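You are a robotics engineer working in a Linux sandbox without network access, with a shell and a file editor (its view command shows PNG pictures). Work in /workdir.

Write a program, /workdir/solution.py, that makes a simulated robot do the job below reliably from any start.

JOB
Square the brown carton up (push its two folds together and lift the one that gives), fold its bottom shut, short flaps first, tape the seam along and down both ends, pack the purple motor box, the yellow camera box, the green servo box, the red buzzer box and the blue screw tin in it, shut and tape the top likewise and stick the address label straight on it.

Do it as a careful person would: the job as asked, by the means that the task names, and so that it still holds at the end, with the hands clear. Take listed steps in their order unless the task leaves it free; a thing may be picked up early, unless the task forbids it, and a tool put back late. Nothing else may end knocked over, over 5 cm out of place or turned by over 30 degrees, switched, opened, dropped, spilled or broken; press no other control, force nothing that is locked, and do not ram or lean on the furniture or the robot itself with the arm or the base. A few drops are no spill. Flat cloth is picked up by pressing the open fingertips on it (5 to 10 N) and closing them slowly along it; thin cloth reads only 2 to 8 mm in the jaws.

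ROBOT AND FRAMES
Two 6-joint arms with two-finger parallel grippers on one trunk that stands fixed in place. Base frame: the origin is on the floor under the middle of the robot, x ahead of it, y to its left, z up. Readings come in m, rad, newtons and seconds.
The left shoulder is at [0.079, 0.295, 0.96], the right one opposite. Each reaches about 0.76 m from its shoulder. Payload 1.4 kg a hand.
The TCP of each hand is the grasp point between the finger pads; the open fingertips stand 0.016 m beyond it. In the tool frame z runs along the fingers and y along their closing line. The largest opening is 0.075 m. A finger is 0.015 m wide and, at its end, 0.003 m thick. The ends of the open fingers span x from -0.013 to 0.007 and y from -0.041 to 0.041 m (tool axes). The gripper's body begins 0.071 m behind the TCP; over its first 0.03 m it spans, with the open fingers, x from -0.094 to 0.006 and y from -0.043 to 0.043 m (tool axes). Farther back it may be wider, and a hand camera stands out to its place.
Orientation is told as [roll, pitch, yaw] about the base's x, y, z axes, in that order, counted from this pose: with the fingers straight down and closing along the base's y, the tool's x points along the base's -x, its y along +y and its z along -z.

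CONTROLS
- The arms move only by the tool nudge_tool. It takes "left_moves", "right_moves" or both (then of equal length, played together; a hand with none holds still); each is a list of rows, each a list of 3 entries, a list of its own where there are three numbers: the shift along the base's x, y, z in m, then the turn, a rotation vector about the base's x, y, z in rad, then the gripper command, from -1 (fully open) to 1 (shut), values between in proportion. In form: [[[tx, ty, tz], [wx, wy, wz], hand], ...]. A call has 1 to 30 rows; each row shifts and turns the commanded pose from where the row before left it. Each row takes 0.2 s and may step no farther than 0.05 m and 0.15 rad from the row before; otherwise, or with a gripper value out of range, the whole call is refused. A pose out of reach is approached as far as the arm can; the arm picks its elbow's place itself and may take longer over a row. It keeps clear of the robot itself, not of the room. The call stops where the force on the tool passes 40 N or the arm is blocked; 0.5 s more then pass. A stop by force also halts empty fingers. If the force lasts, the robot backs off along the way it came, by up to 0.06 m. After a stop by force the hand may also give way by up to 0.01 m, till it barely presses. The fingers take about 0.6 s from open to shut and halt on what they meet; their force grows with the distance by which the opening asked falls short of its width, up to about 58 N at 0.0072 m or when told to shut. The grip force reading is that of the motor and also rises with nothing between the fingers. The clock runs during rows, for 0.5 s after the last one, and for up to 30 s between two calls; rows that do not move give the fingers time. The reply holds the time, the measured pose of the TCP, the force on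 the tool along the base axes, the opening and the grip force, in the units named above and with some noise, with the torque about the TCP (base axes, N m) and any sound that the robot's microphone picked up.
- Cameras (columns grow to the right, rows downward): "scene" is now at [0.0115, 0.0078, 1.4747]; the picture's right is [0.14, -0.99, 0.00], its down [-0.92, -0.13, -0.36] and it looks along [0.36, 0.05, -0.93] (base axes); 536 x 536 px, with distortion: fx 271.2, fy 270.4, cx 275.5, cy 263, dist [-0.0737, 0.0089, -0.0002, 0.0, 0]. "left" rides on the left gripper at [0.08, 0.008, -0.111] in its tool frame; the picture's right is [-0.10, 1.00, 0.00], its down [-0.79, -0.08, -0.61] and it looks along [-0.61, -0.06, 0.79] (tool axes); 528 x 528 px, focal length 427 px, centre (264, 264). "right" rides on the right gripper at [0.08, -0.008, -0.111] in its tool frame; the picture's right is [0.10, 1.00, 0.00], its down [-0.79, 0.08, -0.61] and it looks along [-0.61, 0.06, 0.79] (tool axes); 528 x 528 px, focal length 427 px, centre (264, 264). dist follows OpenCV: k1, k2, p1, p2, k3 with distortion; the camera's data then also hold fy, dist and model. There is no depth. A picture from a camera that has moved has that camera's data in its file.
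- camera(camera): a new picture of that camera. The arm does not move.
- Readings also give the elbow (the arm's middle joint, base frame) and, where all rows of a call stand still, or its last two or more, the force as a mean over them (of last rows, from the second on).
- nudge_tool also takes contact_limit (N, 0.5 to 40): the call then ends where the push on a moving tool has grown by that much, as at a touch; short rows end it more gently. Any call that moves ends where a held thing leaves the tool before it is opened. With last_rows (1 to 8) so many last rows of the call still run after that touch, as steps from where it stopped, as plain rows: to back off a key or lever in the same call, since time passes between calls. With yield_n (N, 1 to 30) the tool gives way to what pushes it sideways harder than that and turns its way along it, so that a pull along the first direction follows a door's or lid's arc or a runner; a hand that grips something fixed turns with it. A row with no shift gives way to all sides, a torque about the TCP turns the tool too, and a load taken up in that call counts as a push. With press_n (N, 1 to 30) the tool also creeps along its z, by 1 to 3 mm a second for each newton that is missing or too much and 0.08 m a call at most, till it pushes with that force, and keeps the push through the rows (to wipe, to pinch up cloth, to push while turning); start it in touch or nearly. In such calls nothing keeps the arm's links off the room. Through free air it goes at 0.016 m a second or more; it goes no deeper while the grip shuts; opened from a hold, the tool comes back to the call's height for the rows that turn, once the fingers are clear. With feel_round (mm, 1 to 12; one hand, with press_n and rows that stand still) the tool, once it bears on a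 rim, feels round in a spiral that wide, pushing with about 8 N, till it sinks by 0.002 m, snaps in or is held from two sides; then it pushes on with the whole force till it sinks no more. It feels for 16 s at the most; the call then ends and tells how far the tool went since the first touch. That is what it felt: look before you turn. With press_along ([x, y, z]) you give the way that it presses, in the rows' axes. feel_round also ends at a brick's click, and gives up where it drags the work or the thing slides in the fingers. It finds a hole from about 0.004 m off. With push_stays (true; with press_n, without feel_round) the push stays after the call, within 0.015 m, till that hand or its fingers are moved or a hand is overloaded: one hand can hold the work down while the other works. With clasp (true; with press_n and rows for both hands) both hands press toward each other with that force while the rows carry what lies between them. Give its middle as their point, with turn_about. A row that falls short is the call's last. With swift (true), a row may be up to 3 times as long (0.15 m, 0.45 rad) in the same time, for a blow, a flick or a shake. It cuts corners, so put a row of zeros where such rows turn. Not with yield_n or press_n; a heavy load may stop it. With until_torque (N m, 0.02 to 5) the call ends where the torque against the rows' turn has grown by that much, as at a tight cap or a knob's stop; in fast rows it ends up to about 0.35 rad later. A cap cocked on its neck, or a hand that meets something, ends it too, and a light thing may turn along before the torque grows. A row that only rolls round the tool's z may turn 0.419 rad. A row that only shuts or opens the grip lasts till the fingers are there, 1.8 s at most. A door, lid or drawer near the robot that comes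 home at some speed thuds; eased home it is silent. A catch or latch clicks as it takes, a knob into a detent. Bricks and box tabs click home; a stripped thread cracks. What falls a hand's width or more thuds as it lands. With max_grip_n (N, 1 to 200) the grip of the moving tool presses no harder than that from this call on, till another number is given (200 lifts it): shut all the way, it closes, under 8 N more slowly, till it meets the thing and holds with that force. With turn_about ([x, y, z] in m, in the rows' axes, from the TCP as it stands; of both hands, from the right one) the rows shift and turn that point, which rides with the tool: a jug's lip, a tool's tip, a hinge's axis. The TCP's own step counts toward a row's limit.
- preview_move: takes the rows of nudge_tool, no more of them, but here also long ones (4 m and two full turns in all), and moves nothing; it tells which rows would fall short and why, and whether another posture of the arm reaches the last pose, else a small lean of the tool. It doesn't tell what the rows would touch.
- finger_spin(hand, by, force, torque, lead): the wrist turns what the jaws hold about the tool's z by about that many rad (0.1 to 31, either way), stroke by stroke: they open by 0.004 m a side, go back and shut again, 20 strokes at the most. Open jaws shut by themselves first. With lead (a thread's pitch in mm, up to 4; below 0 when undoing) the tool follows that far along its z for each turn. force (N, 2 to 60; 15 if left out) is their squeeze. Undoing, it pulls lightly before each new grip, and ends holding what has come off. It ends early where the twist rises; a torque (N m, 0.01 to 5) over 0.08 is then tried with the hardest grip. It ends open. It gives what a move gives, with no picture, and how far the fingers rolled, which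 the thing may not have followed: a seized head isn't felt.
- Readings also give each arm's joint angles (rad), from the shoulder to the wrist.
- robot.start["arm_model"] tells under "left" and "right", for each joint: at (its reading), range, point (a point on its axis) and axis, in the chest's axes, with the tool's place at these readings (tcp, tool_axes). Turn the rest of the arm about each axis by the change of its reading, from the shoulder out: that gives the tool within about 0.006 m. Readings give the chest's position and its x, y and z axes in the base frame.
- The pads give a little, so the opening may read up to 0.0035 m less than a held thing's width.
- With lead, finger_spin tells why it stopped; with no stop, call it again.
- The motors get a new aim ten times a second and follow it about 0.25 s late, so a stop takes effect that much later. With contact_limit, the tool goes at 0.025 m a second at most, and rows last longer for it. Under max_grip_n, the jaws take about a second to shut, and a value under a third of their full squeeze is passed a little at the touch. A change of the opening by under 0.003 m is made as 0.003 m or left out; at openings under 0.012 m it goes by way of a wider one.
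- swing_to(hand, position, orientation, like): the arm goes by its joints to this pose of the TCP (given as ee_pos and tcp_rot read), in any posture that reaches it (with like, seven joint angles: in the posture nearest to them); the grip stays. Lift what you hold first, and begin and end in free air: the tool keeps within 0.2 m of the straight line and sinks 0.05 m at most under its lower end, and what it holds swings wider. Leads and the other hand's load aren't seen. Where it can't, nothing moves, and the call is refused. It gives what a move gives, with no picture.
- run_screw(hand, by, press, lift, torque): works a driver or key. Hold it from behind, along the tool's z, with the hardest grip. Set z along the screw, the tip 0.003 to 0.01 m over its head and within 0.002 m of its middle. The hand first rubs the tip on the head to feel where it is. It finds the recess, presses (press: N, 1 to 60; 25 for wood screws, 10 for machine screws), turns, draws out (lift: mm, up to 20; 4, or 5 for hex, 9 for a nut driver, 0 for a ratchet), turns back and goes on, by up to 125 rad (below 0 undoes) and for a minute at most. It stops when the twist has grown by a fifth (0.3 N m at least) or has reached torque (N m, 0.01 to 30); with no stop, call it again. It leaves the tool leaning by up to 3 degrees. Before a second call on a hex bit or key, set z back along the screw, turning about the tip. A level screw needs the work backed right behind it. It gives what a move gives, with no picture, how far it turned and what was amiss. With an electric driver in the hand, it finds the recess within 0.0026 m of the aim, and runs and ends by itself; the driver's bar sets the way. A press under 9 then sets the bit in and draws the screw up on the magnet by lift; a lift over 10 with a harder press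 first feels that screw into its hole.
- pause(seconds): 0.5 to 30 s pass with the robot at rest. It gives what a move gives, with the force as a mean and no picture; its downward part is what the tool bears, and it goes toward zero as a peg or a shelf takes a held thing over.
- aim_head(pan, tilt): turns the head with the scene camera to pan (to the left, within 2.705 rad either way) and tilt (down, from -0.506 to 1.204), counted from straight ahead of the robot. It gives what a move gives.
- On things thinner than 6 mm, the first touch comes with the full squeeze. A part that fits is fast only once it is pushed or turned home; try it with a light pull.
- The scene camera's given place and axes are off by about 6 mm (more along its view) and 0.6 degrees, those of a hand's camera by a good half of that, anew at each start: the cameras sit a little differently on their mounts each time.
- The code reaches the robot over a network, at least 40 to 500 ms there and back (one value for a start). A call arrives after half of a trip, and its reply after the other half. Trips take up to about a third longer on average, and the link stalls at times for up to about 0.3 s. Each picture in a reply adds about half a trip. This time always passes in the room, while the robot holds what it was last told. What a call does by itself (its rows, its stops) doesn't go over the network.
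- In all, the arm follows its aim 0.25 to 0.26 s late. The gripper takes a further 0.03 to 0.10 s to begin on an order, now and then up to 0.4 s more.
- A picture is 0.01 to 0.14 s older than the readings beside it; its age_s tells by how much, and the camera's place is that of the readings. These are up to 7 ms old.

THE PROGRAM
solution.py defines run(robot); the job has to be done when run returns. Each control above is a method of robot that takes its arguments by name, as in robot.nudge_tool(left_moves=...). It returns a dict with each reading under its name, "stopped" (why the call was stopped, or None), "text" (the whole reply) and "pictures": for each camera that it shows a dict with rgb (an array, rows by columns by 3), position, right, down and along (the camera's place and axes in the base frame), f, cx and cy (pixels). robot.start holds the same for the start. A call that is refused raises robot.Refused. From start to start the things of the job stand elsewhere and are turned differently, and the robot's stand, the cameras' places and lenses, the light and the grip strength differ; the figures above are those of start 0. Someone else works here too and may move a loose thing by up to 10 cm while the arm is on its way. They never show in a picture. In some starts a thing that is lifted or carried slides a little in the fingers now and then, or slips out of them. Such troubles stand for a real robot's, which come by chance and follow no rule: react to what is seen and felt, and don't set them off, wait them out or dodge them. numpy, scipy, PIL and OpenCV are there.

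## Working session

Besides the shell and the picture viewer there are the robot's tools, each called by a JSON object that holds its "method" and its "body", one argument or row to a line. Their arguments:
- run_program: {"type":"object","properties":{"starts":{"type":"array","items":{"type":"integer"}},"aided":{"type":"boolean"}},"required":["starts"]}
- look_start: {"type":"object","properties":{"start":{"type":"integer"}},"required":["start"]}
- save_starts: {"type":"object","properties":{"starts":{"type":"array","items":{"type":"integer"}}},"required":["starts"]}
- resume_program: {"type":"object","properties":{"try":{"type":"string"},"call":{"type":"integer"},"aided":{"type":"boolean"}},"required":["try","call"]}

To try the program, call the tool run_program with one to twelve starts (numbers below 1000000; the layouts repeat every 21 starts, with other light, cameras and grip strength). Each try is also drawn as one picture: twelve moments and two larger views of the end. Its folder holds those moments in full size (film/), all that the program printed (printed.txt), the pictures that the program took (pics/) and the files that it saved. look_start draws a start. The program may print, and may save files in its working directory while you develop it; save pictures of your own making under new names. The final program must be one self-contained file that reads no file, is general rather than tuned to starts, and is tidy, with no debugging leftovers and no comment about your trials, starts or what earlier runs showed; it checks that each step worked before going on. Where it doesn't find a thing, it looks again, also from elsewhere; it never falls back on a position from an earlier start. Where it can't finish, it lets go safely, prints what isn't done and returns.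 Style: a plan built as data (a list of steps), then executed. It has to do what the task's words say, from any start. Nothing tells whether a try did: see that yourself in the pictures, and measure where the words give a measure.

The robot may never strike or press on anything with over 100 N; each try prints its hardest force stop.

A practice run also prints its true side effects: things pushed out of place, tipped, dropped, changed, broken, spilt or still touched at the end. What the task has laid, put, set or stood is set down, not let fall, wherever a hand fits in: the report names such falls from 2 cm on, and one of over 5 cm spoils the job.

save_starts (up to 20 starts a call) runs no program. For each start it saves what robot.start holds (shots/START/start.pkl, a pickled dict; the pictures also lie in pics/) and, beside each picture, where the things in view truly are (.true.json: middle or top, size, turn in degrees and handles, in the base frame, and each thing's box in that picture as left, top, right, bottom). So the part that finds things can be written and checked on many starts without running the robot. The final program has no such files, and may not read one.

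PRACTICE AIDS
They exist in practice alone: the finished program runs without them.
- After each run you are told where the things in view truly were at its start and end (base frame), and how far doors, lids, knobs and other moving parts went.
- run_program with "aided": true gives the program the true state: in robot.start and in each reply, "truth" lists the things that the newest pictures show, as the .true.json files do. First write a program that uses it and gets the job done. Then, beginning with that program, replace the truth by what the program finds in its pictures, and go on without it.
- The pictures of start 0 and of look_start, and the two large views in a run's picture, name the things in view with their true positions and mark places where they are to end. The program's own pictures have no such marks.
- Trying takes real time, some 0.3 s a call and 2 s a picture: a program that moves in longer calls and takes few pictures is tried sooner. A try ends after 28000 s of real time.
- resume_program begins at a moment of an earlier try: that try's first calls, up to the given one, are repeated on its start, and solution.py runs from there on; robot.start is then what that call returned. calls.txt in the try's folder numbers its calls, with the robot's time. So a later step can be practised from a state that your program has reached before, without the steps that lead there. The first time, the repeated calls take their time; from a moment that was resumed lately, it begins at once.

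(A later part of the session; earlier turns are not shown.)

```bash
cd /workdir; cat src/f_world.py src/g_cell.py
```

```text
# ---------------------------------------------------------------------------------------------------------------------
# Finding the things, and calibrating arms and cameras against them
# ---------------------------------------------------------------------------------------------------------------------

BENCH, BOARD, CARTON, GUN, FEEDER = 'table', 'board', 'brown carton', 'tape gun', 'label feeder'
BODY = [Box(vec(0, 0, 0.79), np.eye(3), vec(0.165, 0.42, 0.108)), Box(vec(0, 0, 1.2), np.eye(3), vec(0.06, 0.05, 0.4))]
GOOD_MATCH = 0.3


class World:
    """What is known of the things that stand on the table."""

    def __init__(self, things=()):
        self.things = dict(things)

    def __getitem__(self, name):
        return self.things[name]

    def having(self, changes):
        return World({name: thing for name, thing in {**self.things, **changes}.items() if thing})

    def boxes(self, *left_out):
        boxes = [box for name, thing in self.things.items() if name not in left_out for box in thing.boxes()]
        return BODY + boxes + ([self[BENCH].neighbour()] if BENCH in self.things else [])

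    def screens(self, *left_out):
        """The solids that may hide something."""
        return [solid._replace(colour=None) for name, thing in self.things.items()
                if name not in left_out + (BENCH,) for solid in thing.solids()]

    def refine(self, name, thing, pictures, scale=1.0):
        """Fits the place of a thing that is about where it is thought to be."""
        screens = self.screens(name)
        result = fit(lambda place: (thing.changed(place=place).solids() + screens, pictures),
                     thing.place, thing.doubt * scale)
        return thing.changed(place=result.values), result

    def patches(self, name, thing, picture):
        """Middle and direction of the patches on the table that have a thing's colour and about its area."""
        step, z = 0.004, TABLE + thing.height + thing.mark[2]
        points = np.stack(np.broadcast_arrays(*np.ogrid[0.18:1.1:step, -0.66:0.66:step], z), -1)
        mask = sample(picture.likeness(thing.colour) * picture.clear, picture.project(points)) > 0.45
        if BENCH in self.things:
            mask &= self[BENCH].room(points) > (0.004 if thing.colour == 'card' else -0.015)
        for solid in self.screens(name, CARTON):
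            mask[mask] = np.isinf(entry(solid.corners, picture.p, points[mask] - picture.p))
        mask = cv2.morphologyEx(mask.astype(np.uint8), cv2.MORPH_CLOSE, np.ones((3, 3)))
        mask = cv2.morphologyEx(mask, cv2.MORPH_OPEN, np.ones((3, 3)))
        _, labels, stats, _ = cv2.connectedComponentsWithStats(mask)
        misfit = np.abs(np.log(stats[1:, cv2.CC_STAT_AREA] * step ** 2 / thing.area))
        for index in np.argsort(misfit)[:min(3, (misfit < 1.5).sum())]:
            middle, (a, b), angle = cv2.minAreaRect((points[labels == index + 1][:, :2] * 1000).astype(np.float32))
            yield vec(*middle, 0) / 1000, angle + 90 * (b > a)

    def search(self, name, thing, pictures):
        """Tries a thing on all patches of its colour. Returns it at the best place, or None."""
        best, score = None, 0.7 * GOOD_MATCH
        for picture in pictures:
            for middle, long_side in self.patches(name, thing, picture):
                for yaw in thing.yaws(long_side):
                    place = np.r_[(middle - yawed(yaw) @ thing.mark)[:2], yaw]
                    found, result = self.refine(name, thing.changed(place=place), pictures, 1.5)
                    merit = result.match * min(1, result.seen + 0.4) * found.credit(picture)
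                    if merit > score:
                        best, score = found, merit
        return best and self.refine(name, best, pictures, 0.5)[0]

    def survey(self, pictures):
        """Looks for all that has not been found yet. Returns the names still missing."""
        wanted = {BENCH: Bench(), BOARD: Board(), CARTON: Carton(), GUN: Gun(), FEEDER: Feeder()}
        wanted.update({name: Item(name) for name in (PURPLE, YELLOW, GREEN, TIN, RED)})
        for name, thing in wanted.items():
            if name not in self.things and (found := self.search(name, thing, pictures)):
                self.things[name] = found
        return [name for name in wanted if name not in self.things]


def calibrate(rig, world, pictures):
    """Fits the errors of head and arms, the places of the things and the joints' play in each picture (the first one
    is the head's) to the outlines: coarsely arm by arm, then picture by picture, and at last all together."""
    names = [name for name in world.things if name not in (BENCH, BOARD)]
    parts = [(np.zeros(6), vec(6, 6, 9, 10, 10, 10) / 1000)] + [(Arm.USUAL_ERRORS, Arm.ERROR_SPREAD)] * 2
    parts += [(np.zeros(6), np.full(6, 0.002))] * len(pictures[1:])
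    parts += [(world[name].place, vec(0.02, 0.02, 10)) for name in names]
    expected, spread = (np.concatenate(column) for column in zip(*parts))
    slots = np.split(np.arange(len(expected)), np.cumsum([len(part[0]) for part in parts]))
    plays, places, values = slots[2:2 + len(pictures)], slots[2 + len(pictures):], expected.copy()

    @functools.lru_cache(64)
    def solids(name, *place):
        return world[name].changed(place=vec(*place)).solids()

    def stage(values, shown):
        rig.head_mount = values[slots[0]]
        for arm, slot in zip(rig.arms.values(), slots[1:]):
            arm.set_errors(values[slot])
        return ([solid for name, slot in zip(names, places) for solid in solids(name, *values[slot])],
                [rig.placed(pictures[i], values[plays[i]]) for i in shown])

    def fit_some(slot, shown, widths, *rounds):
        def partial(some):
            values[slot] = some
            return stage(values, shown)
        result = fit(partial, values[slot], widths, *rounds)
        values[slot] = result.values
        return result.match

    for hand, slot in zip(rig.arms, slots[1:]):
        shown, coarse = [i for i, picture in enumerate(pictures) if picture.name == hand], [0, 1, 2, 4, *range(6, 12)]
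        fit_some(slot[coarse], shown, 1.2 * spread[slot[coarse]] + 0.005, (1, 0.4, 0.2), (3,))
    matches = [fit_some(plays[i], [i], np.full(6, 0.02), (1, 0.4), (3, 2)) for i in range(1, len(pictures))]
    shown = [0] + [i + 1 for i, match in enumerate(matches) if match > GOOD_MATCH]
    result = fit(lambda values: stage(values, shown), expected, spread * 0.5, (), (3, 2, 1.2), values)
    stage(result.values, shown)
    for name, slot in zip(names, places):
        world[name].place = result.values[slot]
    for hand in SIDE:
        rig.renew_aim(hand)
    return result.match, min(sum(pictures[i].name == hand for i in shown) for hand in SIDE)


# ---------------------------------------------------------------------------------------------------------------------
# The work cell: choosing poses, travelling and looking
# ---------------------------------------------------------------------------------------------------------------------

Choice = namedtuple('Choice', 'score hand index way blockers swept')
NO_LOAD = np.zeros((0, 4))
HEAD_TILT = 1.0
PARKED = {hand: (vec(0.33, 0.42 * side, 1.05), about(Y, -25) @ DOWN) for hand, side in SIDE.items()}


class InTheWay(Trouble):
    """Some of the things to be packed stand where a move needs room."""

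    def __init__(self, names, swept):
        super().__init__('no room because of the ' + ' and the '.join(names))
        self.names, self.swept = names, swept


class Moved(Trouble):
    """A thing is no longer where the move was planned for."""


def best_of(*choices):
    """The best of some choices, provided that it is possible and nothing stands in its way."""
    best = max(choices, key=lambda choice: choice.score)
    require(best.way, 'no pose of the hand has the reach and the room')
    if best.blockers:
        raise InTheWay(best.blockers, best.swept)
    return best


class Cell:
    def __init__(self, robot):
        self.rig, self.world = Rig(robot), World()
        self.load = dict.fromkeys(SIDE, NO_LOAD)        # balls of what each hand carries, in its tool frame
        self.padding = 0.025                            # added to the hands until the arms are calibrated
        self.held = {}                                  # the thing to be packed that a hand carries
        self.grip = self.gun_home = self.gun_rest = None
        self.outcomes = []                              # states that the carton may be in, the likeliest first
        self.lost = set()                               # things that are not where they were last seen
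        self.stuck = set()                              # things that could not be set aside

    @property
    def carton(self):
        return self.world[CARTON]

    def expect(self, name, **changes):
        self.world.things[name] = self.world[name].changed(**changes)
        if 'place' in changes:
            self.stuck.clear()

    def hand(self, hand, width=None):
        fingers = hand_balls(self.rig.width[hand] if width is None else width)
        return np.vstack([fingers, self.load[hand]]) + vec(0, 0, 0, self.padding)

    def arm_balls(self, hand):
        return self.rig.arms[hand].balls(self.rig.joints(hand), self.hand(hand))

    def items(self, *left_out):
        """The things that can be set aside."""
        return [name for name in self.world.things if name in SIZES and name not in (*left_out, *self.stuck)]

    def choose(self, hand, poses, width, cost=0.0, skip=(), extra=(), other=None, room=0.012):
        """Picks from poses (options by waypoints) the option with the most reach and room and the least cost.
        skip names things that may be touched; extra boxes and the other arm's balls may not."""
        arm, items = self.rig.arms[hand], self.items(*skip)
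        balls = hand_balls(self.rig.width[hand] if width is None else width) + vec(0, 0, 0, self.padding)
        p, R = poses[0], np.broadcast_to(poses[1], poses[0].shape + (3,))
        q = arm.joints(p, R)
        margin = arm.margin(q).min(1)
        hope = np.where(margin > 0.03, np.minimum(margin, 0.25) - np.ravel(cost), -np.inf)
        boxes = [self.world[name].boxes()[0] for name in items] + self.world.boxes(*skip, *items) + list(extra)
        score, index, order = -np.inf, None, np.argsort(-hope)
        for some in np.split(order, range(30, len(order), 30)):
            if not len(some := some[hope[some] > score]):
                break
            gaps = arm.gaps(q[some], balls, boxes, other).min(1)
            blocked = gaps[:, :len(items)] < 0.003
            tightest = np.minimum(np.where(blocked, 1, gaps[:, :len(items)]).min(1, initial=room),
                                  gaps[:, len(items):].min(1))
            scores = np.where(tightest > 0.001, hope[some] - 0.3 * (1 - tightest / room) - blocked.sum(1), -np.inf)
            if scores.max() > score:
                score, index, blockers = scores.max(), some[scores.argmax()], blocked[scores.argmax()]
        if index is None:
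            return Choice(score, hand, None, [], [], None)
        return Choice(score, hand, index, list(zip(p[index], R[index])), list(itertools.compress(items, blockers)),
                      joined(arm.balls(q[index], balls)))

    def need_room(self, needed, wanted=None):
        """Makes sure that no thing to be packed stands within the needed balls nor, if it can be helped, the wanted."""
        def within(balls, names):
            return [name for name in names if name in self.world.things
                    and box_gaps(*balls, self.world[name].boxes()).min() < 0]

        require(not within(needed, self.stuck), 'there is no room')
        both = joined(needed, wanted or needed)
        if names := within(both, self.items()):
            raise InTheWay(names, both)

    def way_to(self, hand, pose, width):
        """Waypoints that lead a hand to a pose through free air."""
        rig, arm = self.rig, self.rig.arms[hand]
        width = rig.width[hand] if width is None else width
        start, goal = arm.joints(*rig.aim[hand]), arm.joints(*pose[:2])
        require(arm.margin(goal) > 0, 'a pose is out of reach')
        path = arm.route(start if arm.margin(start) > -0.2 else rig.joints(hand), goal,
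                         self.hand(hand, max(width, rig.width[hand])), self.world.boxes(), self.arm_balls(OTHER[hand]))
        return [pose + (width,) for pose in arm.poses_along(path, 0.025 if len(self.load[hand]) else 0.038)]

    def travel(self, hand, pose, width=None):
        self.rig.go({hand: self.way_to(hand, pose, width)}, step=0.04, hold=1)

    def travel_both(self, poses, widths=(None, None)):
        """Moves the hands together where they keep apart that way, else one after the other."""
        ways = {hand: self.way_to(hand, pose, width) for (hand, pose), width in zip(poses.items(), widths)}
        rows, balls = np.arange(max(map(len, ways.values()))), []
        for hand, way in ways.items():
            arm, (p, R, _) = self.rig.arms[hand], map(np.array, zip(*way))
            balls += arm.balls(arm.joints(p, R)[np.minimum(rows, len(way) - 1)], self.hand(hand, OPEN))
        apart = ball_gap(*balls)
        if apart.min() > min(0.07, apart[0] - 0.005, apart[-1] - 0.005) > 0.02:
            self.rig.go(ways, step=0.04, hold=1)
        else:
            for (hand, pose), width in zip(poses.items(), widths):
                self.travel(hand, pose, width)

    def park(self, *hands):
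        """Takes hands out of the way and out of the head's view."""
        poses = {hand: PARKED[hand] for hand in hands or SIDE if not self.parked(hand)}
        if len(poses) == 2:
            self.travel_both(poses)
        elif poses:
            self.travel(*next(iter(poses.items())))
        for hand in poses:
            if not len(self.load[hand]) and self.rig.off_course(hand):
                self.rig.take_over(hand)

    def parked(self, hand):
        return norm(self.rig.aim[hand][0] - PARKED[hand][0]) < 0.03

    def pictures(self, *cameras):
        pictures = [self.rig.picture(camera) for camera in cameras]
        for picture, hand in itertools.product(pictures, SIDE):
            p, R = self.rig.pose(hand)
            for ball in self.load[hand]:
                picture.hide((p + R @ ball[:3])[None], ball[3:] + 0.005)
        return pictures

    def view(self, hand, target, direction, distance):
        """A picture of a point from the hand's camera, taken from about a direction and distance."""
        rng, (spot, axes), arm = np.random.default_rng(0), self.rig.eye[hand], self.rig.arms[hand]
        along = unit(unit(direction) + rng.normal(0, 0.3, (3000, 3)) * rng.random((3000, 1)))
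        far = distance * np.exp(rng.normal(0, 0.12, 3000))
        R = tool(along, rng.normal(size=(3000, 3))) @ about(X, -12) @ axes.T
        p, R = at(target - times(far, along), R, spot)
        cost = (np.arccos(np.minimum(along @ unit(direction), 1)) + np.abs(np.log(far / distance))
                + 0.4 * np.nan_to_num(norm((arm.joints(p, R) - self.rig.joints(hand)) * JOINT_LEVER)))
        choice = self.choose(hand, (p[:, None], R[:, None]), None, cost, other=self.arm_balls(OTHER[hand]), room=0.05)
        require(choice.way and not choice.blockers, 'the hand finds no place to look from')
        self.travel(hand, choice.way[0])
        return self.pictures(hand)[0]

    def other_views(self):
        """Pictures of the table from ever other places."""
        self.park()
        yield self.pictures('scene')
        for pan in (0.3, -0.3):
            self.rig.call('aim_head', pan=pan, tilt=HEAD_TILT + 0.1)
            pictures = self.pictures('scene')
            self.rig.call('aim_head', pan=0, tilt=HEAD_TILT)
            yield pictures
        for y, hand in itertools.product((0.27, 0.08), SIDE):
            picture = self.view(hand, vec(0.5, y * SIDE[hand], TABLE), leaning(X, 15), 0.36)
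            self.park(hand)
            yield [picture]

    def search(self, name, pictures):
        if found := self.world.search(name, self.world[name], pictures):
            self.world.things[name] = found
            self.lost.discard(name)

    def look(self, *names):
        """Looks at the table afresh. The named things are searched for until they are found."""
        self.park()
        pictures = self.pictures('scene')
        if self.outcomes:
            states, results = zip(*(self.world.refine(CARTON, state, pictures, 3) for state in self.outcomes))
            if results[0].match < 1.5 * GOOD_MATCH:
                states += tuple(filter(None, (self.world.search(CARTON, state, pictures) for state in self.outcomes)))
            self.world.things[CARTON] = max(states, key=lambda state: agreement(state.solids(), pictures[0]))
            self.outcomes = []
        for name in [name for name in self.world.things if name not in (BENCH, BOARD)]:
            thing, result = self.world.refine(name, self.world[name], pictures)
            if result.seen > 0.35 and result.match > GOOD_MATCH:
                self.world.things[name] = thing
                self.lost.discard(name)
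            elif result.seen > 0.35 or name in self.lost:
                self.lost.add(name)
                self.search(name, pictures)
        views = self.other_views()
        while lost := sorted(self.lost & set(names)):
            require(pictures := next(views, None), f'the {lost[0]} is nowhere to be seen')
            for name in lost:
                self.search(name, pictures)
        self.park()

    def confirm(self, name, way, *cameras):
        """A last look before the hand closes in. Returns the waypoints, shifted along with the thing."""
        before, pictures = self.world[name], self.pictures(*cameras)
        after, result = self.world.refine(name, before, pictures)
        if result.seen < 0.25:
            return way
        if result.match < GOOD_MATCH:
            singly = [self.world.refine(name, before, [picture]) for picture in pictures]
            after, result = max(singly, key=lambda pair: pair[1].match * (pair[1].seen > 0.25))
        if result.match < GOOD_MATCH:
            self.lost.add(name)
            self.search(name, pictures)
            raise Moved(f'the {name} is not where it was')
        if getattr(before, 'round', False):
            after.place[2] = before.place[2]
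        self.world.things[name] = after
        if norm(after.place[:2] - before.place[:2]) > 0.012:
            raise Moved(f'the {name} has been shifted')
        (p0, R0), (p1, R1) = before.pose(), after.pose()
        return [(p1 + R1 @ R0.T @ (pose[0] - p0), R1 @ R0.T @ pose[1]) + tuple(pose[2:]) for pose in way]

    def approach_carton(self, ways, widths, *cameras):
        """Brings both hands to their first waypoints and has a last look. Returns the corrected waypoints."""
        self.travel_both({hand: way[0] for hand, way in ways.items()}, widths)
        both = iter(self.confirm(CARTON, sum(ways.values(), []), 'scene', *cameras))
        return {hand: [next(both) for _ in way] for hand, way in ways.items()}

    def measure_carton(self, pictures, place=1.0, skew=0.0, flaps=0.0):
        """Fits the carton's place, skew and upper flaps, each within some doubt. Returns how well it matches."""
        carton, screens = self.carton, self.world.screens(CARTON)
        expected = np.r_[carton.place, carton.skew, carton.flaps[1]]
        spread = np.r_[carton.doubt * place, skew, np.broadcast_to(flaps, 4)]

        def shaped(some):
            values = expected.copy()
            values[spread > 0] = some
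            return carton.changed(place=values[:3], skew=values[3], flaps=np.array([carton.flaps[0], values[4:]]))

        result = fit(lambda some: (shaped(some).solids() + screens, pictures), expected[spread > 0],
                     spread[spread > 0], (1, 0.5, 0.25))
        if result.match > GOOD_MATCH:
            self.world.things[CARTON] = shaped(result.values)
        return result.match

    def see_carton(self, place=2.0, skew=0.0, flaps=0.0):
        """Parks the arms and measures the carton, which has to be in about the expected state."""
        self.park()
        pictures = self.pictures('scene')
        if self.measure_carton(pictures, place, skew, flaps) <= GOOD_MATCH:
            self.look(CARTON)
            require(self.measure_carton(pictures, place, skew, flaps) > GOOD_MATCH, 'the carton is not as expected')
        return pictures[0]

    def flap_pair(self):
        """The indices of the flaps to the left and right."""
        return [self.carton.side(Y * SIDE[hand])[0] for hand in SIDE]

    def see_flap_pair(self):
        """Measures the carton and returns the angles of the flaps to its left and right, whatever they are."""
        picture = self.see_carton(skew=3, flaps=4)
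        for side in self.flap_pair():
            angles = np.arange(-60, 141, 6)
            merits = [agreement(self.carton.with_flap(side, angle).solids(), picture) for angle in angles]
            self.carton.flaps[1, side] = angles[np.argmax(merits - np.abs(angles - self.carton.flaps[1, side]) / 15)]
        self.measure_carton([picture], 0.5, 2, 4)
        return self.carton.flaps[1, self.flap_pair()]

    def expect_flap_pair(self, angle):
        self.carton.flaps[1, self.flap_pair()] = angle


def calibration_poses(cell, hand, count):
    """Postures, as different as can be, in which the hand's camera sees much of the things."""
    rng, arm, (spot, axes) = np.random.default_rng(0), cell.rig.arms[hand], cell.rig.eye[hand]
    marks = [thing.pose()[0] for name, thing in cell.world.things.items() if name not in (BENCH, BOARD, CARTON)] * 2
    marks = np.array(marks + [plate.centre for plate in cell.carton.boxes()[6:]])
    p = rng.uniform((0.26, -0.12, 0.87), (0.56, 0.42, 1.02), (30000, 3)) * vec(1, SIDE[hand], 1)
    R = tool(level(rng.normal(0, 0.6, p.shape), -1), rng.normal(size=p.shape))
    rays = marks - (p + R @ spot)[:, None]
    x, y, depth = np.moveaxis(rays @ (R @ axes), 2, 0)
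    in_view = (np.abs(x) < 0.55 * depth) & (y > -0.55 * depth) & (y < np.where(np.abs(x) < 0.18 * depth, 0.2, -0.15) * depth)
    shown = (in_view & (depth < 0.5) & (unit(rays)[..., 2] < -0.45)).sum(1)
    q = arm.joints(p, R)
    good = np.flatnonzero((arm.margin(q) > 0.15) & (shown >= 5))
    good = good[arm.gaps(q[good], cell.hand(hand, OPEN), cell.world.boxes()).min(1) > 0.035]
    picks = [good[shown[good].argmax()]]
    while len(picks) < count:
        novelty = norm((q[good, None] - q[picks]) * vec(1, 1, 1, 1, 1, 0.6)).min(1)
        picks.append(good[np.argmax(novelty * np.sqrt(np.minimum(shown[good], 10)))])
    now = cell.rig.joints(hand)
    while picks:
        picks.sort(key=lambda i: -norm((q[i] - now) * JOINT_LEVER))
        now = q[picks.pop()]
        yield arm.pose(now)


def get_ready(cell):
    """Finds all things and calibrates the robot against them."""
    rig = cell.rig
    rig.call('aim_head', pan=0, tilt=HEAD_TILT)
    cell.world = World()
    for pictures in cell.other_views():
        if not (missing := cell.world.survey(pictures)):
            break
    require(not missing, 'not found: ' + ', '.join(missing))
    pictures = cell.pictures('scene')
    for hand in SIDE:
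        for pose in calibration_poses(cell, hand, 9):
            cell.travel(hand, pose, OPEN)
            pictures += cell.pictures(hand)
        cell.park(hand)
    match, count = calibrate(rig, cell.world, pictures)
    require(match > GOOD_MATCH and count >= 6, 'the pictures of the hands do not agree')
    cell.padding = 0.0
    for name in (BENCH, BOARD):
        cell.world.things[name] = cell.world.refine(name, cell.world[name], pictures[:1])[0]
```

```bash
cd /workdir; cat src/h_opening.py src/y_plan.py
```

```text
# ---------------------------------------------------------------------------------------------------------------------
# Squaring the carton up and standing it on end
# ---------------------------------------------------------------------------------------------------------------------

OVERFOLD = 133                                          # the folds spring back from here to square
FLAT = 6                                                # up to this skew the carton counts as flat
PINCH = 0.057                                           # how far from its hinge a flap is pinched


def lying_frame(carton):
    """The middle of the wall on the table, the way to the fold that stays down, and the way to the bottom flaps."""
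    p, R = Thing.pose(carton)
    return level(p, TABLE), R[:, 0], R[:, 1]


def lean_limit(cell):
    """How far the lying carton can be folded over before it meets something."""
    boxes, (middle, along, _) = cell.world.boxes(CARTON, BENCH, BOARD), lying_frame(cell.carton)
    for skew in range(80, OVERFOLD + 3, 3):
        centres, radii = cell.carton.changed(skew=skew).balls(0.01)
        overhang = (centres - middle) @ along > LENGTH / 2 + 0.005
        if overhang.any() and box_gaps(centres[overhang], radii[overhang], boxes).min() < 0:
            return skew - 5
    return OVERFOLD


def plan_hold(cell, swing, last):
    """Waypoints for the left fingertips: over the table, before the lower flap, at the upper layer's edge, down on
    the lower flap, and away. While the carton is flat, that flap juts out by a narrow ledge only."""
    (middle, along, near), skew = lying_frame(cell.carton), cell.carton.skew
    roomy = int(skew > 30)
    pitch, aside, turn = options((32, 36, 40, 28) + (46, 52) * roomy, (-0.015,) + (0.02, 0.05) * roomy, (1, -1))
    inside = np.minimum((0.12 * tan(min(skew, 45)) - 0.004) * tan(pitch - 12), 0.008)
    out = vec(0.133, 0.131, 0.119, 0.113, 0.136) - inside * vec(0, 0, 1, 1, 0) + 0.008 * sin(swing)
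    up = vec(0.03, 0.0068, 0.0068, 0.0025, 0.04) + inside * vec(0, 0.6, 0.5, 0, 0)
    R = yawed(-swing) @ tool(leaning(-near, pitch), times(turn, along))
    poses = at(middle + times(aside, along) + times(out, near) + times(up, Z), R, TIP)
    swept = [plate for angle in np.linspace(60, last, 6) for plate in cell.carton.changed(skew=angle).boxes()[3:]]
    backed = cell.world[BENCH].room(middle + times(aside, along) + times(out[:, 3:4], near)) > 0.001 - 0.02 * roomy
    cost = 0.005 * (np.abs(pitch - 32) + swing) + aside + np.where(backed, 0, np.inf)
    return cell.choose('left', poses, 0, cost, (CARTON, BENCH), swept)


def plan_lift(cell, angles, hold):
    """Waypoints for the right fingertips: over the table, beside the fold that gives, and along its arc."""
    (middle, along, near), arm = lying_frame(cell.carton), cell.rig.arms['left']
    lean, pitch, aside, turn = options((30, 38, 45), range(0, 50, 12), (-0.015, 0, 0.015, 0.03), (1, -1))
    a = np.r_[angles[0], angles[0], angles]
    reach = np.r_[0.166, 0.162, np.interp(angles, (0, 20, 100, OVERFOLD), (0.14, 0.136, 0.136, 0.13))]
    points = (middle - along * LENGTH / 2 + times(aside, near) - times(reach * cos(a), along)
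              + times(0.001 + 0.008 * sin(pitch) + reach * sin(a) + 0.014 * (np.arange(len(a)) == 0), Z))
    lean = np.minimum(lean + a, np.interp(a, (110, OVERFOLD), (45, 34)))
    R = tool(leaning(along, lean) - times(tan(pitch), near), times(turn, near))
    cost = 0.004 * pitch - 0.006 * lean[:, 2:3] - 2 * aside
    return cell.choose('right', at(points, R, TIP), 0, cost, (CARTON, BENCH),
                       other=arm.balls(arm.joints(*hold.way[3]), hand_balls(0)))


def plan_opening(cell):
    """The angles to lift the fold through and the choices for both hands; None if the carton has to be moved first."""
    skew, limit = cell.carton.skew, lean_limit(cell)
    for last in [OVERFOLD] * (limit == OVERFOLD) + [min(limit, 105)] * int(skew < 30):
        holds = [hold for swing in (0, 20, 40) if (hold := plan_hold(cell, swing, last)).way]
        for first in sorted({max(skew - below, 0) for below in (20, 11)}):
            angles = np.linspace(first, last, 2 + int((last - skew) / 11))
            pairs = [(hold, lift) for hold in holds if (lift := plan_lift(cell, angles, hold)).way]
            if pairs:
                return angles, *map(best_of, max(pairs, key=lambda pair: pair[0].score + pair[1].score))
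    return None


def hold_flap_down(cell, before, edge, down):
    """Slides the left fingertips in over the lower flap and presses on it. The height at which they come to rest
    tells whether they have landed on the upper layer or on the table instead."""
    rig, servo, near, rise = cell.rig, Servo(cell.rig), lying_frame(cell.carton)[2], 0.0
    for attempt in range(3):
        if attempt:
            rig.go({'left': shifted(edge, servo.lead['left'] + 0.003 * Z)}, step=0.008)
        for u in (0, 0, 0.4, 0.7, 1):
            servo.go({'left': shifted(before, (edge[0] - before[0]) * u + rise * Z)})
        pose = shifted(down, servo.lead['left'])
        rig.go({'left': pose}, step=0.002, hold=1)
        rig.go({'left': rig.arms['left'].pressing(pose, 9 * Z + near)}, step=0.003, hold=2)
        error = rig.place_of('left')[2] - TABLE - CARD
        if abs(error) < 0.0027 or cell.carton.skew > 3 * FLAT:
            break
        rise -= 0.0015 * np.sign(error)


def layers_gape(carton, picture):
    """Whether the left hand's picture shows a dark gap over the lower flap."""
    middle, along, near = lying_frame(carton)
    lines = times(np.linspace(-0.1, 0.1, 21), along)[:, None] + times(np.linspace(0.115, 0.06, 40), near)
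    pixels = picture.project(middle + lines + CARD * Z)
    shades = sample(picture.image, pixels)[sample(picture.clear, pixels).min(1) > 0.9, :, 0]
    return len(shades) < 2 or np.median(shades.min(1) / shades.max(1)) < 0.5


def lift_fold(cell, angles, hold, lift):
    """The left hand holds the lower flap down while the right one pushes the fold that gives up and over."""
    ways = {'right': [shifted(lift.way[0], 0.03 * Z)] + lift.way, 'left': hold.way}
    (_, over, beside, *arc), held = cell.approach_carton(ways, (0, 0), 'left').values()
    rig, before, servo, done = cell.rig, cell.carton, Servo(cell.rig, 0.015), 0
    hold_flap_down(cell, *held[1:4])
    try:
        servo.follow('right', [over, beside], 0.008)
        servo.lead['right'] += Z * max(rig.reply['right_ft_force'][2] - 5, 0) / 2000
        for done, (angle, pose) in enumerate(zip(angles, arc)):
            if angle < 65:
                rig.go({'right': shifted(pose, servo.lead['right'])}, step=0.008)
            else:
                servo.go({'right': pose}, step=0.012)
            if before.skew < FLAT and done == 3 and not layers_gape(before, *cell.pictures('left')):
                return
        rig.call('pause', seconds=12)
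        cell.expect(CARTON, skew=np.interp(angles[-1], (100, OVERFOLD), (50, 90)))
        cell.outcomes = [cell.carton, before]
    finally:
        back = [pose for angle, pose in zip(angles[:done + 1], arc) if angle > cell.carton.skew - 28][::-1] or [over]
        rig.move({'right': back + [shifted(back[-1], -0.06 * back[-1][1][:, 2])]}, 0.02)
        rig.move({'left': [held[2], held[1], held[4]]}, 0.015)


def detour(change):
    """How much a change of place (x, y, yaw) amounts to."""
    return norm(change[..., :2]) + 0.003 * np.abs(wrap(change[..., 2]))


def slide_flat_carton(cell):
    """Presses the open fingertips on the flat carton and slides it as near to its best place as there is room."""
    carton, rig, goal = cell.carton, cell.rig, work_spot(cell, OPENING_SPOT) + 0.07 * Y
    fixed = cell.world.boxes(CARTON, BENCH, *cell.items())
    least = np.minimum(box_gaps(*carton.balls(0.005), fixed) - 0.002, 0.005)
    shifts = grid(np.arange(-0.06, 0.061, 0.02), np.arange(-0.1, 0.101, 0.02), range(-40, 41, 10)).T
    x, facing, pitch = options(np.arange(-0.13, 0, 0.03), range(0, 360, 30), (0, 15, 30))
    for shift in shifts[np.argsort(detour(shifts))]:
        require(detour(shift) < detour(carton.place - goal) - 0.015, 'the carton cannot be slid to a better place')
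        course = np.linspace(carton.place, carton.place + wrap(goal + shift - carton.place), 7)
        sweep = joined(*(carton.changed(place=place).balls(0.005) for place in course))
        rim = carton.changed(place=course[-1] + 0.04 * level(heading(course[-1, 2]))).balls(0.005)
        if (box_gaps(*joined(sweep, rim), fixed) > least).all():
            places = course[np.r_[0, 0, :7, 6]]
            A, heights = yawed(places[:, 2]), 0.007 + np.r_[0.04, 0.008, np.zeros(7), 0.04]
            poses = at(level(places, TABLE) + apply(A, times(x, X)) + times(heights, Z),
                       A @ tool(leaning(heading(facing), pitch), -heading(facing)), CORNER)
            choices = [cell.choose(hand, poses, OPEN, 0.004 * pitch + np.abs(x + 0.07), (CARTON, BENCH)) for hand in SIDE]
            if any(choice.way for choice in choices):
                break
    cell.need_room(sweep, carton.changed(place=course[-1]).surroundings(0.015))
    choice, servo = best_of(*choices), Servo(rig, 0.03)
    cell.travel(choice.hand, choice.way[0], OPEN)
    _, close, *along, away_pose = cell.confirm(CARTON, choice.way, 'scene')
    servo.follow(choice.hand, [close, along[0]])
    for pose in along + along[-1:]:
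        servo.press({choice.hand: [pose]}, {choice.hand: 8 * Z}, CORNER, turn=0.06)
    cell.expect(CARTON, place=course[-1])
    rig.go({choice.hand: away_pose}, step=0.01)


def pushed(place, skew, spots, normals, travels):
    """Where a lying carton gets when spots on its rim (in its own frame) are pushed inwards."""
    centre = -X * WIDTH / 2 * cos(skew)
    turn = np.degrees(np.cross(spots - centre, normals)[..., 2] * travels / 0.1 ** 2)
    shift = times(travels * np.sinc(turn / 360), apply(yawed(turn / 2), normals)) + centre - yawed(turn) @ centre
    return place + apply(yawed(place[..., 2]), shift) + times(turn, Z)


def push_carton(cell):
    """Pushes the half open carton by its rim, at table height, to where it is nearer to its best place."""
    carton, world = cell.carton, cell.world
    goal = work_spot(cell, OPENING_SPOT) + Y * (0.07 if carton.skew < 30 else -0.015)
    marks = np.arange(-0.1, 0.101, 0.02)
    rim = [(vec(LENGTH / 2 + 0.002, y, 0), -X) for y in marks]
    rim += [(vec(x, side * (LONG_HINGE + FLAP - 0.001), 0), -side * Y) for x in marks for side in (1, -1)]
    spots, normals = (np.array(part)[:, None] for part in zip(*rim))
    travels = np.arange(0, 0.125, 0.012) * np.minimum(1, 0.07 / np.abs(np.cross(spots, normals)[..., 2] + 1e-9))
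    places = pushed(carton.place, carton.skew, spots, normals, travels)
    then = pushed(places[:, :, None, None], carton.skew, spots, normals, travels)
    cost = 0.6 * detour(places - goal) + 0.4 * detour(then - goal).min((2, 3))
    body = carton.changed(place=np.zeros(3)).balls(0.005)[0][::3]
    bodies = level(places)[:, :, None] + body @ np.swapaxes(yawed(places[..., 2]), -1, -2)
    tips = level(places, TABLE + 0.001) + apply(yawed(places[..., 2]), spots - 0.003 * normals)
    cost += 9 * np.maximum.accumulate((world[BENCH].room(tips) < 0.002) | (world[BENCH].room(bodies.mean(2)) < 0.07), 1)
    for name in set(world.things) - {BENCH, CARTON}:
        gap = box_gaps(bodies, 0.005, world[name].boxes()).min(-1)
        bumps = np.maximum.accumulate(gap < np.minimum(gap[:, :1] - 0.001, 0.004), 1)
        cost += bumps * (0.03 if name in cell.items() else 9)
    lean, pitch, turn = options((0, 8, 16, 24), range(-45, 46, 15), (1, -1))
    for index in np.argsort(cost[:, 1:], axis=None)[:80]:
        i, count = index // (len(travels[0]) - 1), index % (len(travels[0]) - 1) + 2
        require(cost[i, count - 1] < cost[i, 0], 'the carton cannot be pushed to a better place')
        stops, along = np.r_[0, 0, :count, count - 1, count - 1], np.cross(Z, normals[i, 0])
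        R = yawed(places[i, stops, 2])
        back, up = np.r_[0.011, 0.009, [0] * count, 0.012, 0.014], np.r_[0.035, [0] * (count + 2), 0.035]
        p, R = at(tips[i, stops] - times(back, R @ normals[i, 0]) + times(up + 0.008 * np.abs(sin(pitch)), Z),
                  R @ tool(leaning(normals[i, 0], lean) + times(tan(pitch), along), times(turn, along)), TIP)
        fingers = hand_balls(0)
        fouls = box_gaps(p[:, 1, None] + fingers[:, :3] @ np.swapaxes(R[:, 1], 1, 2), fingers[:, 3], carton.boxes())
        penalty = 0.004 * (np.abs(pitch) + np.abs(lean - 8)) + np.where(fouls.min(1) > 0.003, 0, np.inf)[:, None]
        choices = [cell.choose(hand, (p, R), 0, penalty, (CARTON, BENCH), [world[BENCH].part(-0.008 * Z, Bench.half)])
                   for hand in SIDE]
        if any(choice.way for choice in choices):
            break
    cell.need_room(joined(*(carton.changed(place=place).balls(0.008) for place in places[i, :count])),
                   carton.changed(place=places[i, count - 1]).surroundings(0.025))
    choice, servo = best_of(*choices), Servo(cell.rig)
    cell.travel(choice.hand, choice.way[0], 0)
    servo.follow(choice.hand, cell.confirm(CARTON, choice.way, 'scene'), 0.012)
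    cell.expect(CARTON, place=places[i, count - 1])


def square_up(cell):
    for attempt in range(12):
        cell.look(CARTON)
        cell.see_carton(skew=8)
        if cell.carton.skew > 86 - attempt / 2:
            return
        if plan := plan_opening(cell):
            lift_fold(cell, *plan)
        elif cell.carton.skew < FLAT:
            slide_flat_carton(cell)
        else:
            push_carton(cell)
    raise Trouble('the carton does not stay square')


def tip_over(cell):
    """Pinches the upper bottom flap, draws the carton near on its far edge and tips it over that edge."""
    carton, rig = cell.carton, cell.rig
    middle, along, near = lying_frame(carton)
    standing = carton.changed(lying=False)
    goal = work_spot(cell, SHORT_FLAP_SPOT)
    tilt = vec(0, 0, 0, 20, 22, 28, 36, 46, 57, 68, 75, 82, 90, 90)
    drawn = vec(0, 0, 0, 0, 0.5, 0.85, 1, 1, 1, 1, 1, 1, 1, 1)
    first, turn, aside, yaw, nearer = options((65, 58), (1, -1), (-0.04, 0, 0.04), (75, 90, 105), (0, 0.03))
    pitch = np.minimum(first, vec(65, 65, 65, 60, 58, 52, 46, 38, 30, 28, 28, 28, 28, 28))
    yaws = carton.place[2] + wrap(yaw - carton.place[2]) * drawn
    edge = middle - near * (LONG_HINGE + FLAP)
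    pivot = level(goal, TABLE) - heading(yaw - 90) * HALF[1] - times(nearer, X)
    A, B = yawed(yaws - 90), about(Y, tilt)
    hinge = edge + (pivot - edge) * drawn[:, None] + apply(A @ B, vec(-0.164, 0, 0.155) + times(aside, Y))
    R = A @ tool(leaning(X, pitch), times(turn, Y))
    p = hinge - PINCH * np.where(tilt[:, None] > 70, apply(A @ B, X), R[..., 2])
    p[:, :2] -= times(0.72 * PINCH * cos(pitch[:, :2]), Z)
    p[:, 0] -= 0.05 * R[:, 0, :, 2]
    p[:, -1] += 0.06 * Z
    cost = (0.004 * (np.abs(yaw - 90) + np.abs(yaw - carton.place[2])) + 2 * np.abs(aside) + 0.01 * (65 - first) + nearer
            + 9 * (cell.world[BENCH].room(pivot) < 0.025 + 0.11 * np.abs(sin(yaw - 90))))
    choice = best_of(*(cell.choose(hand, (p, R), 0.05, cost, (CARTON,)) for hand in SIDE))
    hand, yaw = choice.hand, yaw[choice.index, 0]
    standing.place = level(pivot[choice.index, 0] + heading(yaw - 90) * HALF[1], yaw)
    edges = np.linspace(edge, pivot[choice.index, 0], 8)[:, None] + np.linspace(-0.11, 0.11, 9)[:, None] * along
    cell.need_room(joined(standing.balls(0.01), (edges + 0.01 * Z, 0.012)), standing.surroundings(0.03))
    cell.travel(hand, choice.way[0], 0.05)
    way = cell.confirm(CARTON, choice.way[:4], 'scene') + choice.way[4:]
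    servo = Servo(rig)
    servo.follow(hand, way[:2])
    way = [shifted(pose, servo.lead[hand]) for pose in way]
    rig.go({hand: [way[1] + (0.03,), shifted(way[1], (way[2][0] - way[1][0]) / 2) + (0.015,), way[2] + (0,)]},
           hold=4, max_grip_n=200)
    if rig.opening(hand) < 0.001:
        rig.move({hand: [way[2] + (0.05,)] * 3 + [way[1], way[0]]}, 0.015)
        raise Trouble('the fingers missed the flap')
    cell.outcomes = [standing, carton]
    rig.go({hand: way[3:10]}, step=0.015, turn=0.06)
    rig.jaws(hand, 0.03)
    rig.go({hand: way[10:]}, step=0.01)


def stand_up(cell):
    for attempt in range(4):
        cell.look(CARTON)
        if not cell.carton.lying:
            return cell.see_carton(3, 5, 6)
        require(attempt < 3, 'the carton does not stay on end')
        square_up(cell)
        tip_over(cell)


# ---------------------------------------------------------------------------------------------------------------------
# The plan
# ---------------------------------------------------------------------------------------------------------------------

Step = namedtuple('Step', 'text action arguments', defaults=[()])

PLAN = [
    Step('find the things and calibrate the arms', get_ready),
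    Step('square the carton up', square_up),
    Step('stand it bottom up', stand_up),
    Step('slide it in front of the robot', slide_to, [SHORT_FLAP_SPOT]),
    Step("fold the bottom's short flaps", fold_bottom_short_flaps),
    Step('lay the tape gun ready', lay_gun_crosswise),
    Step('turn the carton for taping', slide_to, [TAPING_SPOT]),
    Step("fold the bottom's long flaps", fold_long_flaps),
    Step('tape the bottom', tape_seam),
    Step('turn the carton over', turn_over),
    Step('turn it for packing', slide_to, [PACKING_SPOT]),
    Step("bend the top's short flaps out", flare_short_flaps),
    *(Step(f'pack the {name}', pack, [name]) for name in SLOTS),
    Step("fold the top's short flaps", fold_top_short_flaps),
    Step('turn the carton for taping', slide_to, [TAPING_SPOT]),
    Step("fold the top's long flaps", fold_long_flaps),
    Step('tape the top', tape_seam),
    Step('stick the label on', stick_label),
    Step('put the tape gun back', put_gun_back),
    Step('take the hands clear', Cell.park),
]


def let_go_safely(cell):
    """Takes the hands up and away from the work, and sets down what they hold."""
    rig = cell.rig
    for hand in SIDE:
        if rig.width[hand] == 0 and rig.opening(hand) > 0.001 and not len(cell.load[hand]):
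            rig.jaws(hand, 0.03)
        if not cell.parked(hand):
            rig.nudge(hand, 0.04 * Z, step=0.01)
    try:
        for hand, held in list(cell.held.items()):
            set_down(cell, hand, held.way)
            cell.world.things[held.name] = held.item
        if cell.grip:
            cell.park('left')
            lay_gun(cell)
        cell.park()
    except Trouble as trouble:
        print(f'Letting go: {trouble}')


def carry_out(cell, step):
    """Does a step, making room and trying again where need be. Returns what went wrong in the end, if anything."""
    failures, pending = [], {}                          # pending: things to set aside, with the space to keep out of
    for _ in range(16):
        try:
            for name in reversed(list(pending)):
                cell.look(name)
                if not set_aside(cell, name, pending[name]):
                    cell.stuck.add(name)
                del pending[name]
            step.action(cell, *step.arguments)
            cell.stuck.clear()
            return None
        except InTheWay as trouble:
            further = {name: joined(trouble.swept, *pending.values()) for name in trouble.names if name not in pending}
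            if not further:
                cell.stuck.add(pending.popitem()[0])
            pending.update(further)
        except Trouble as trouble:
            print(f'{step.text}: {trouble}')
            failures += [trouble] * (not isinstance(trouble, Moved))
            let_go_safely(cell)
            if len(failures) == 4:
                break
    return str(failures[-1] if failures else 'there is no room')


def run(robot):
    cell = Cell(robot)
    for index, step in enumerate(PLAN):
        if reason := carry_out(cell, step):
            print(f'Stopped, because {reason}. Not done: ' + '; '.join(step.text for step in PLAN[index:]))
            return
    print('The carton is packed, taped and labelled.')
```

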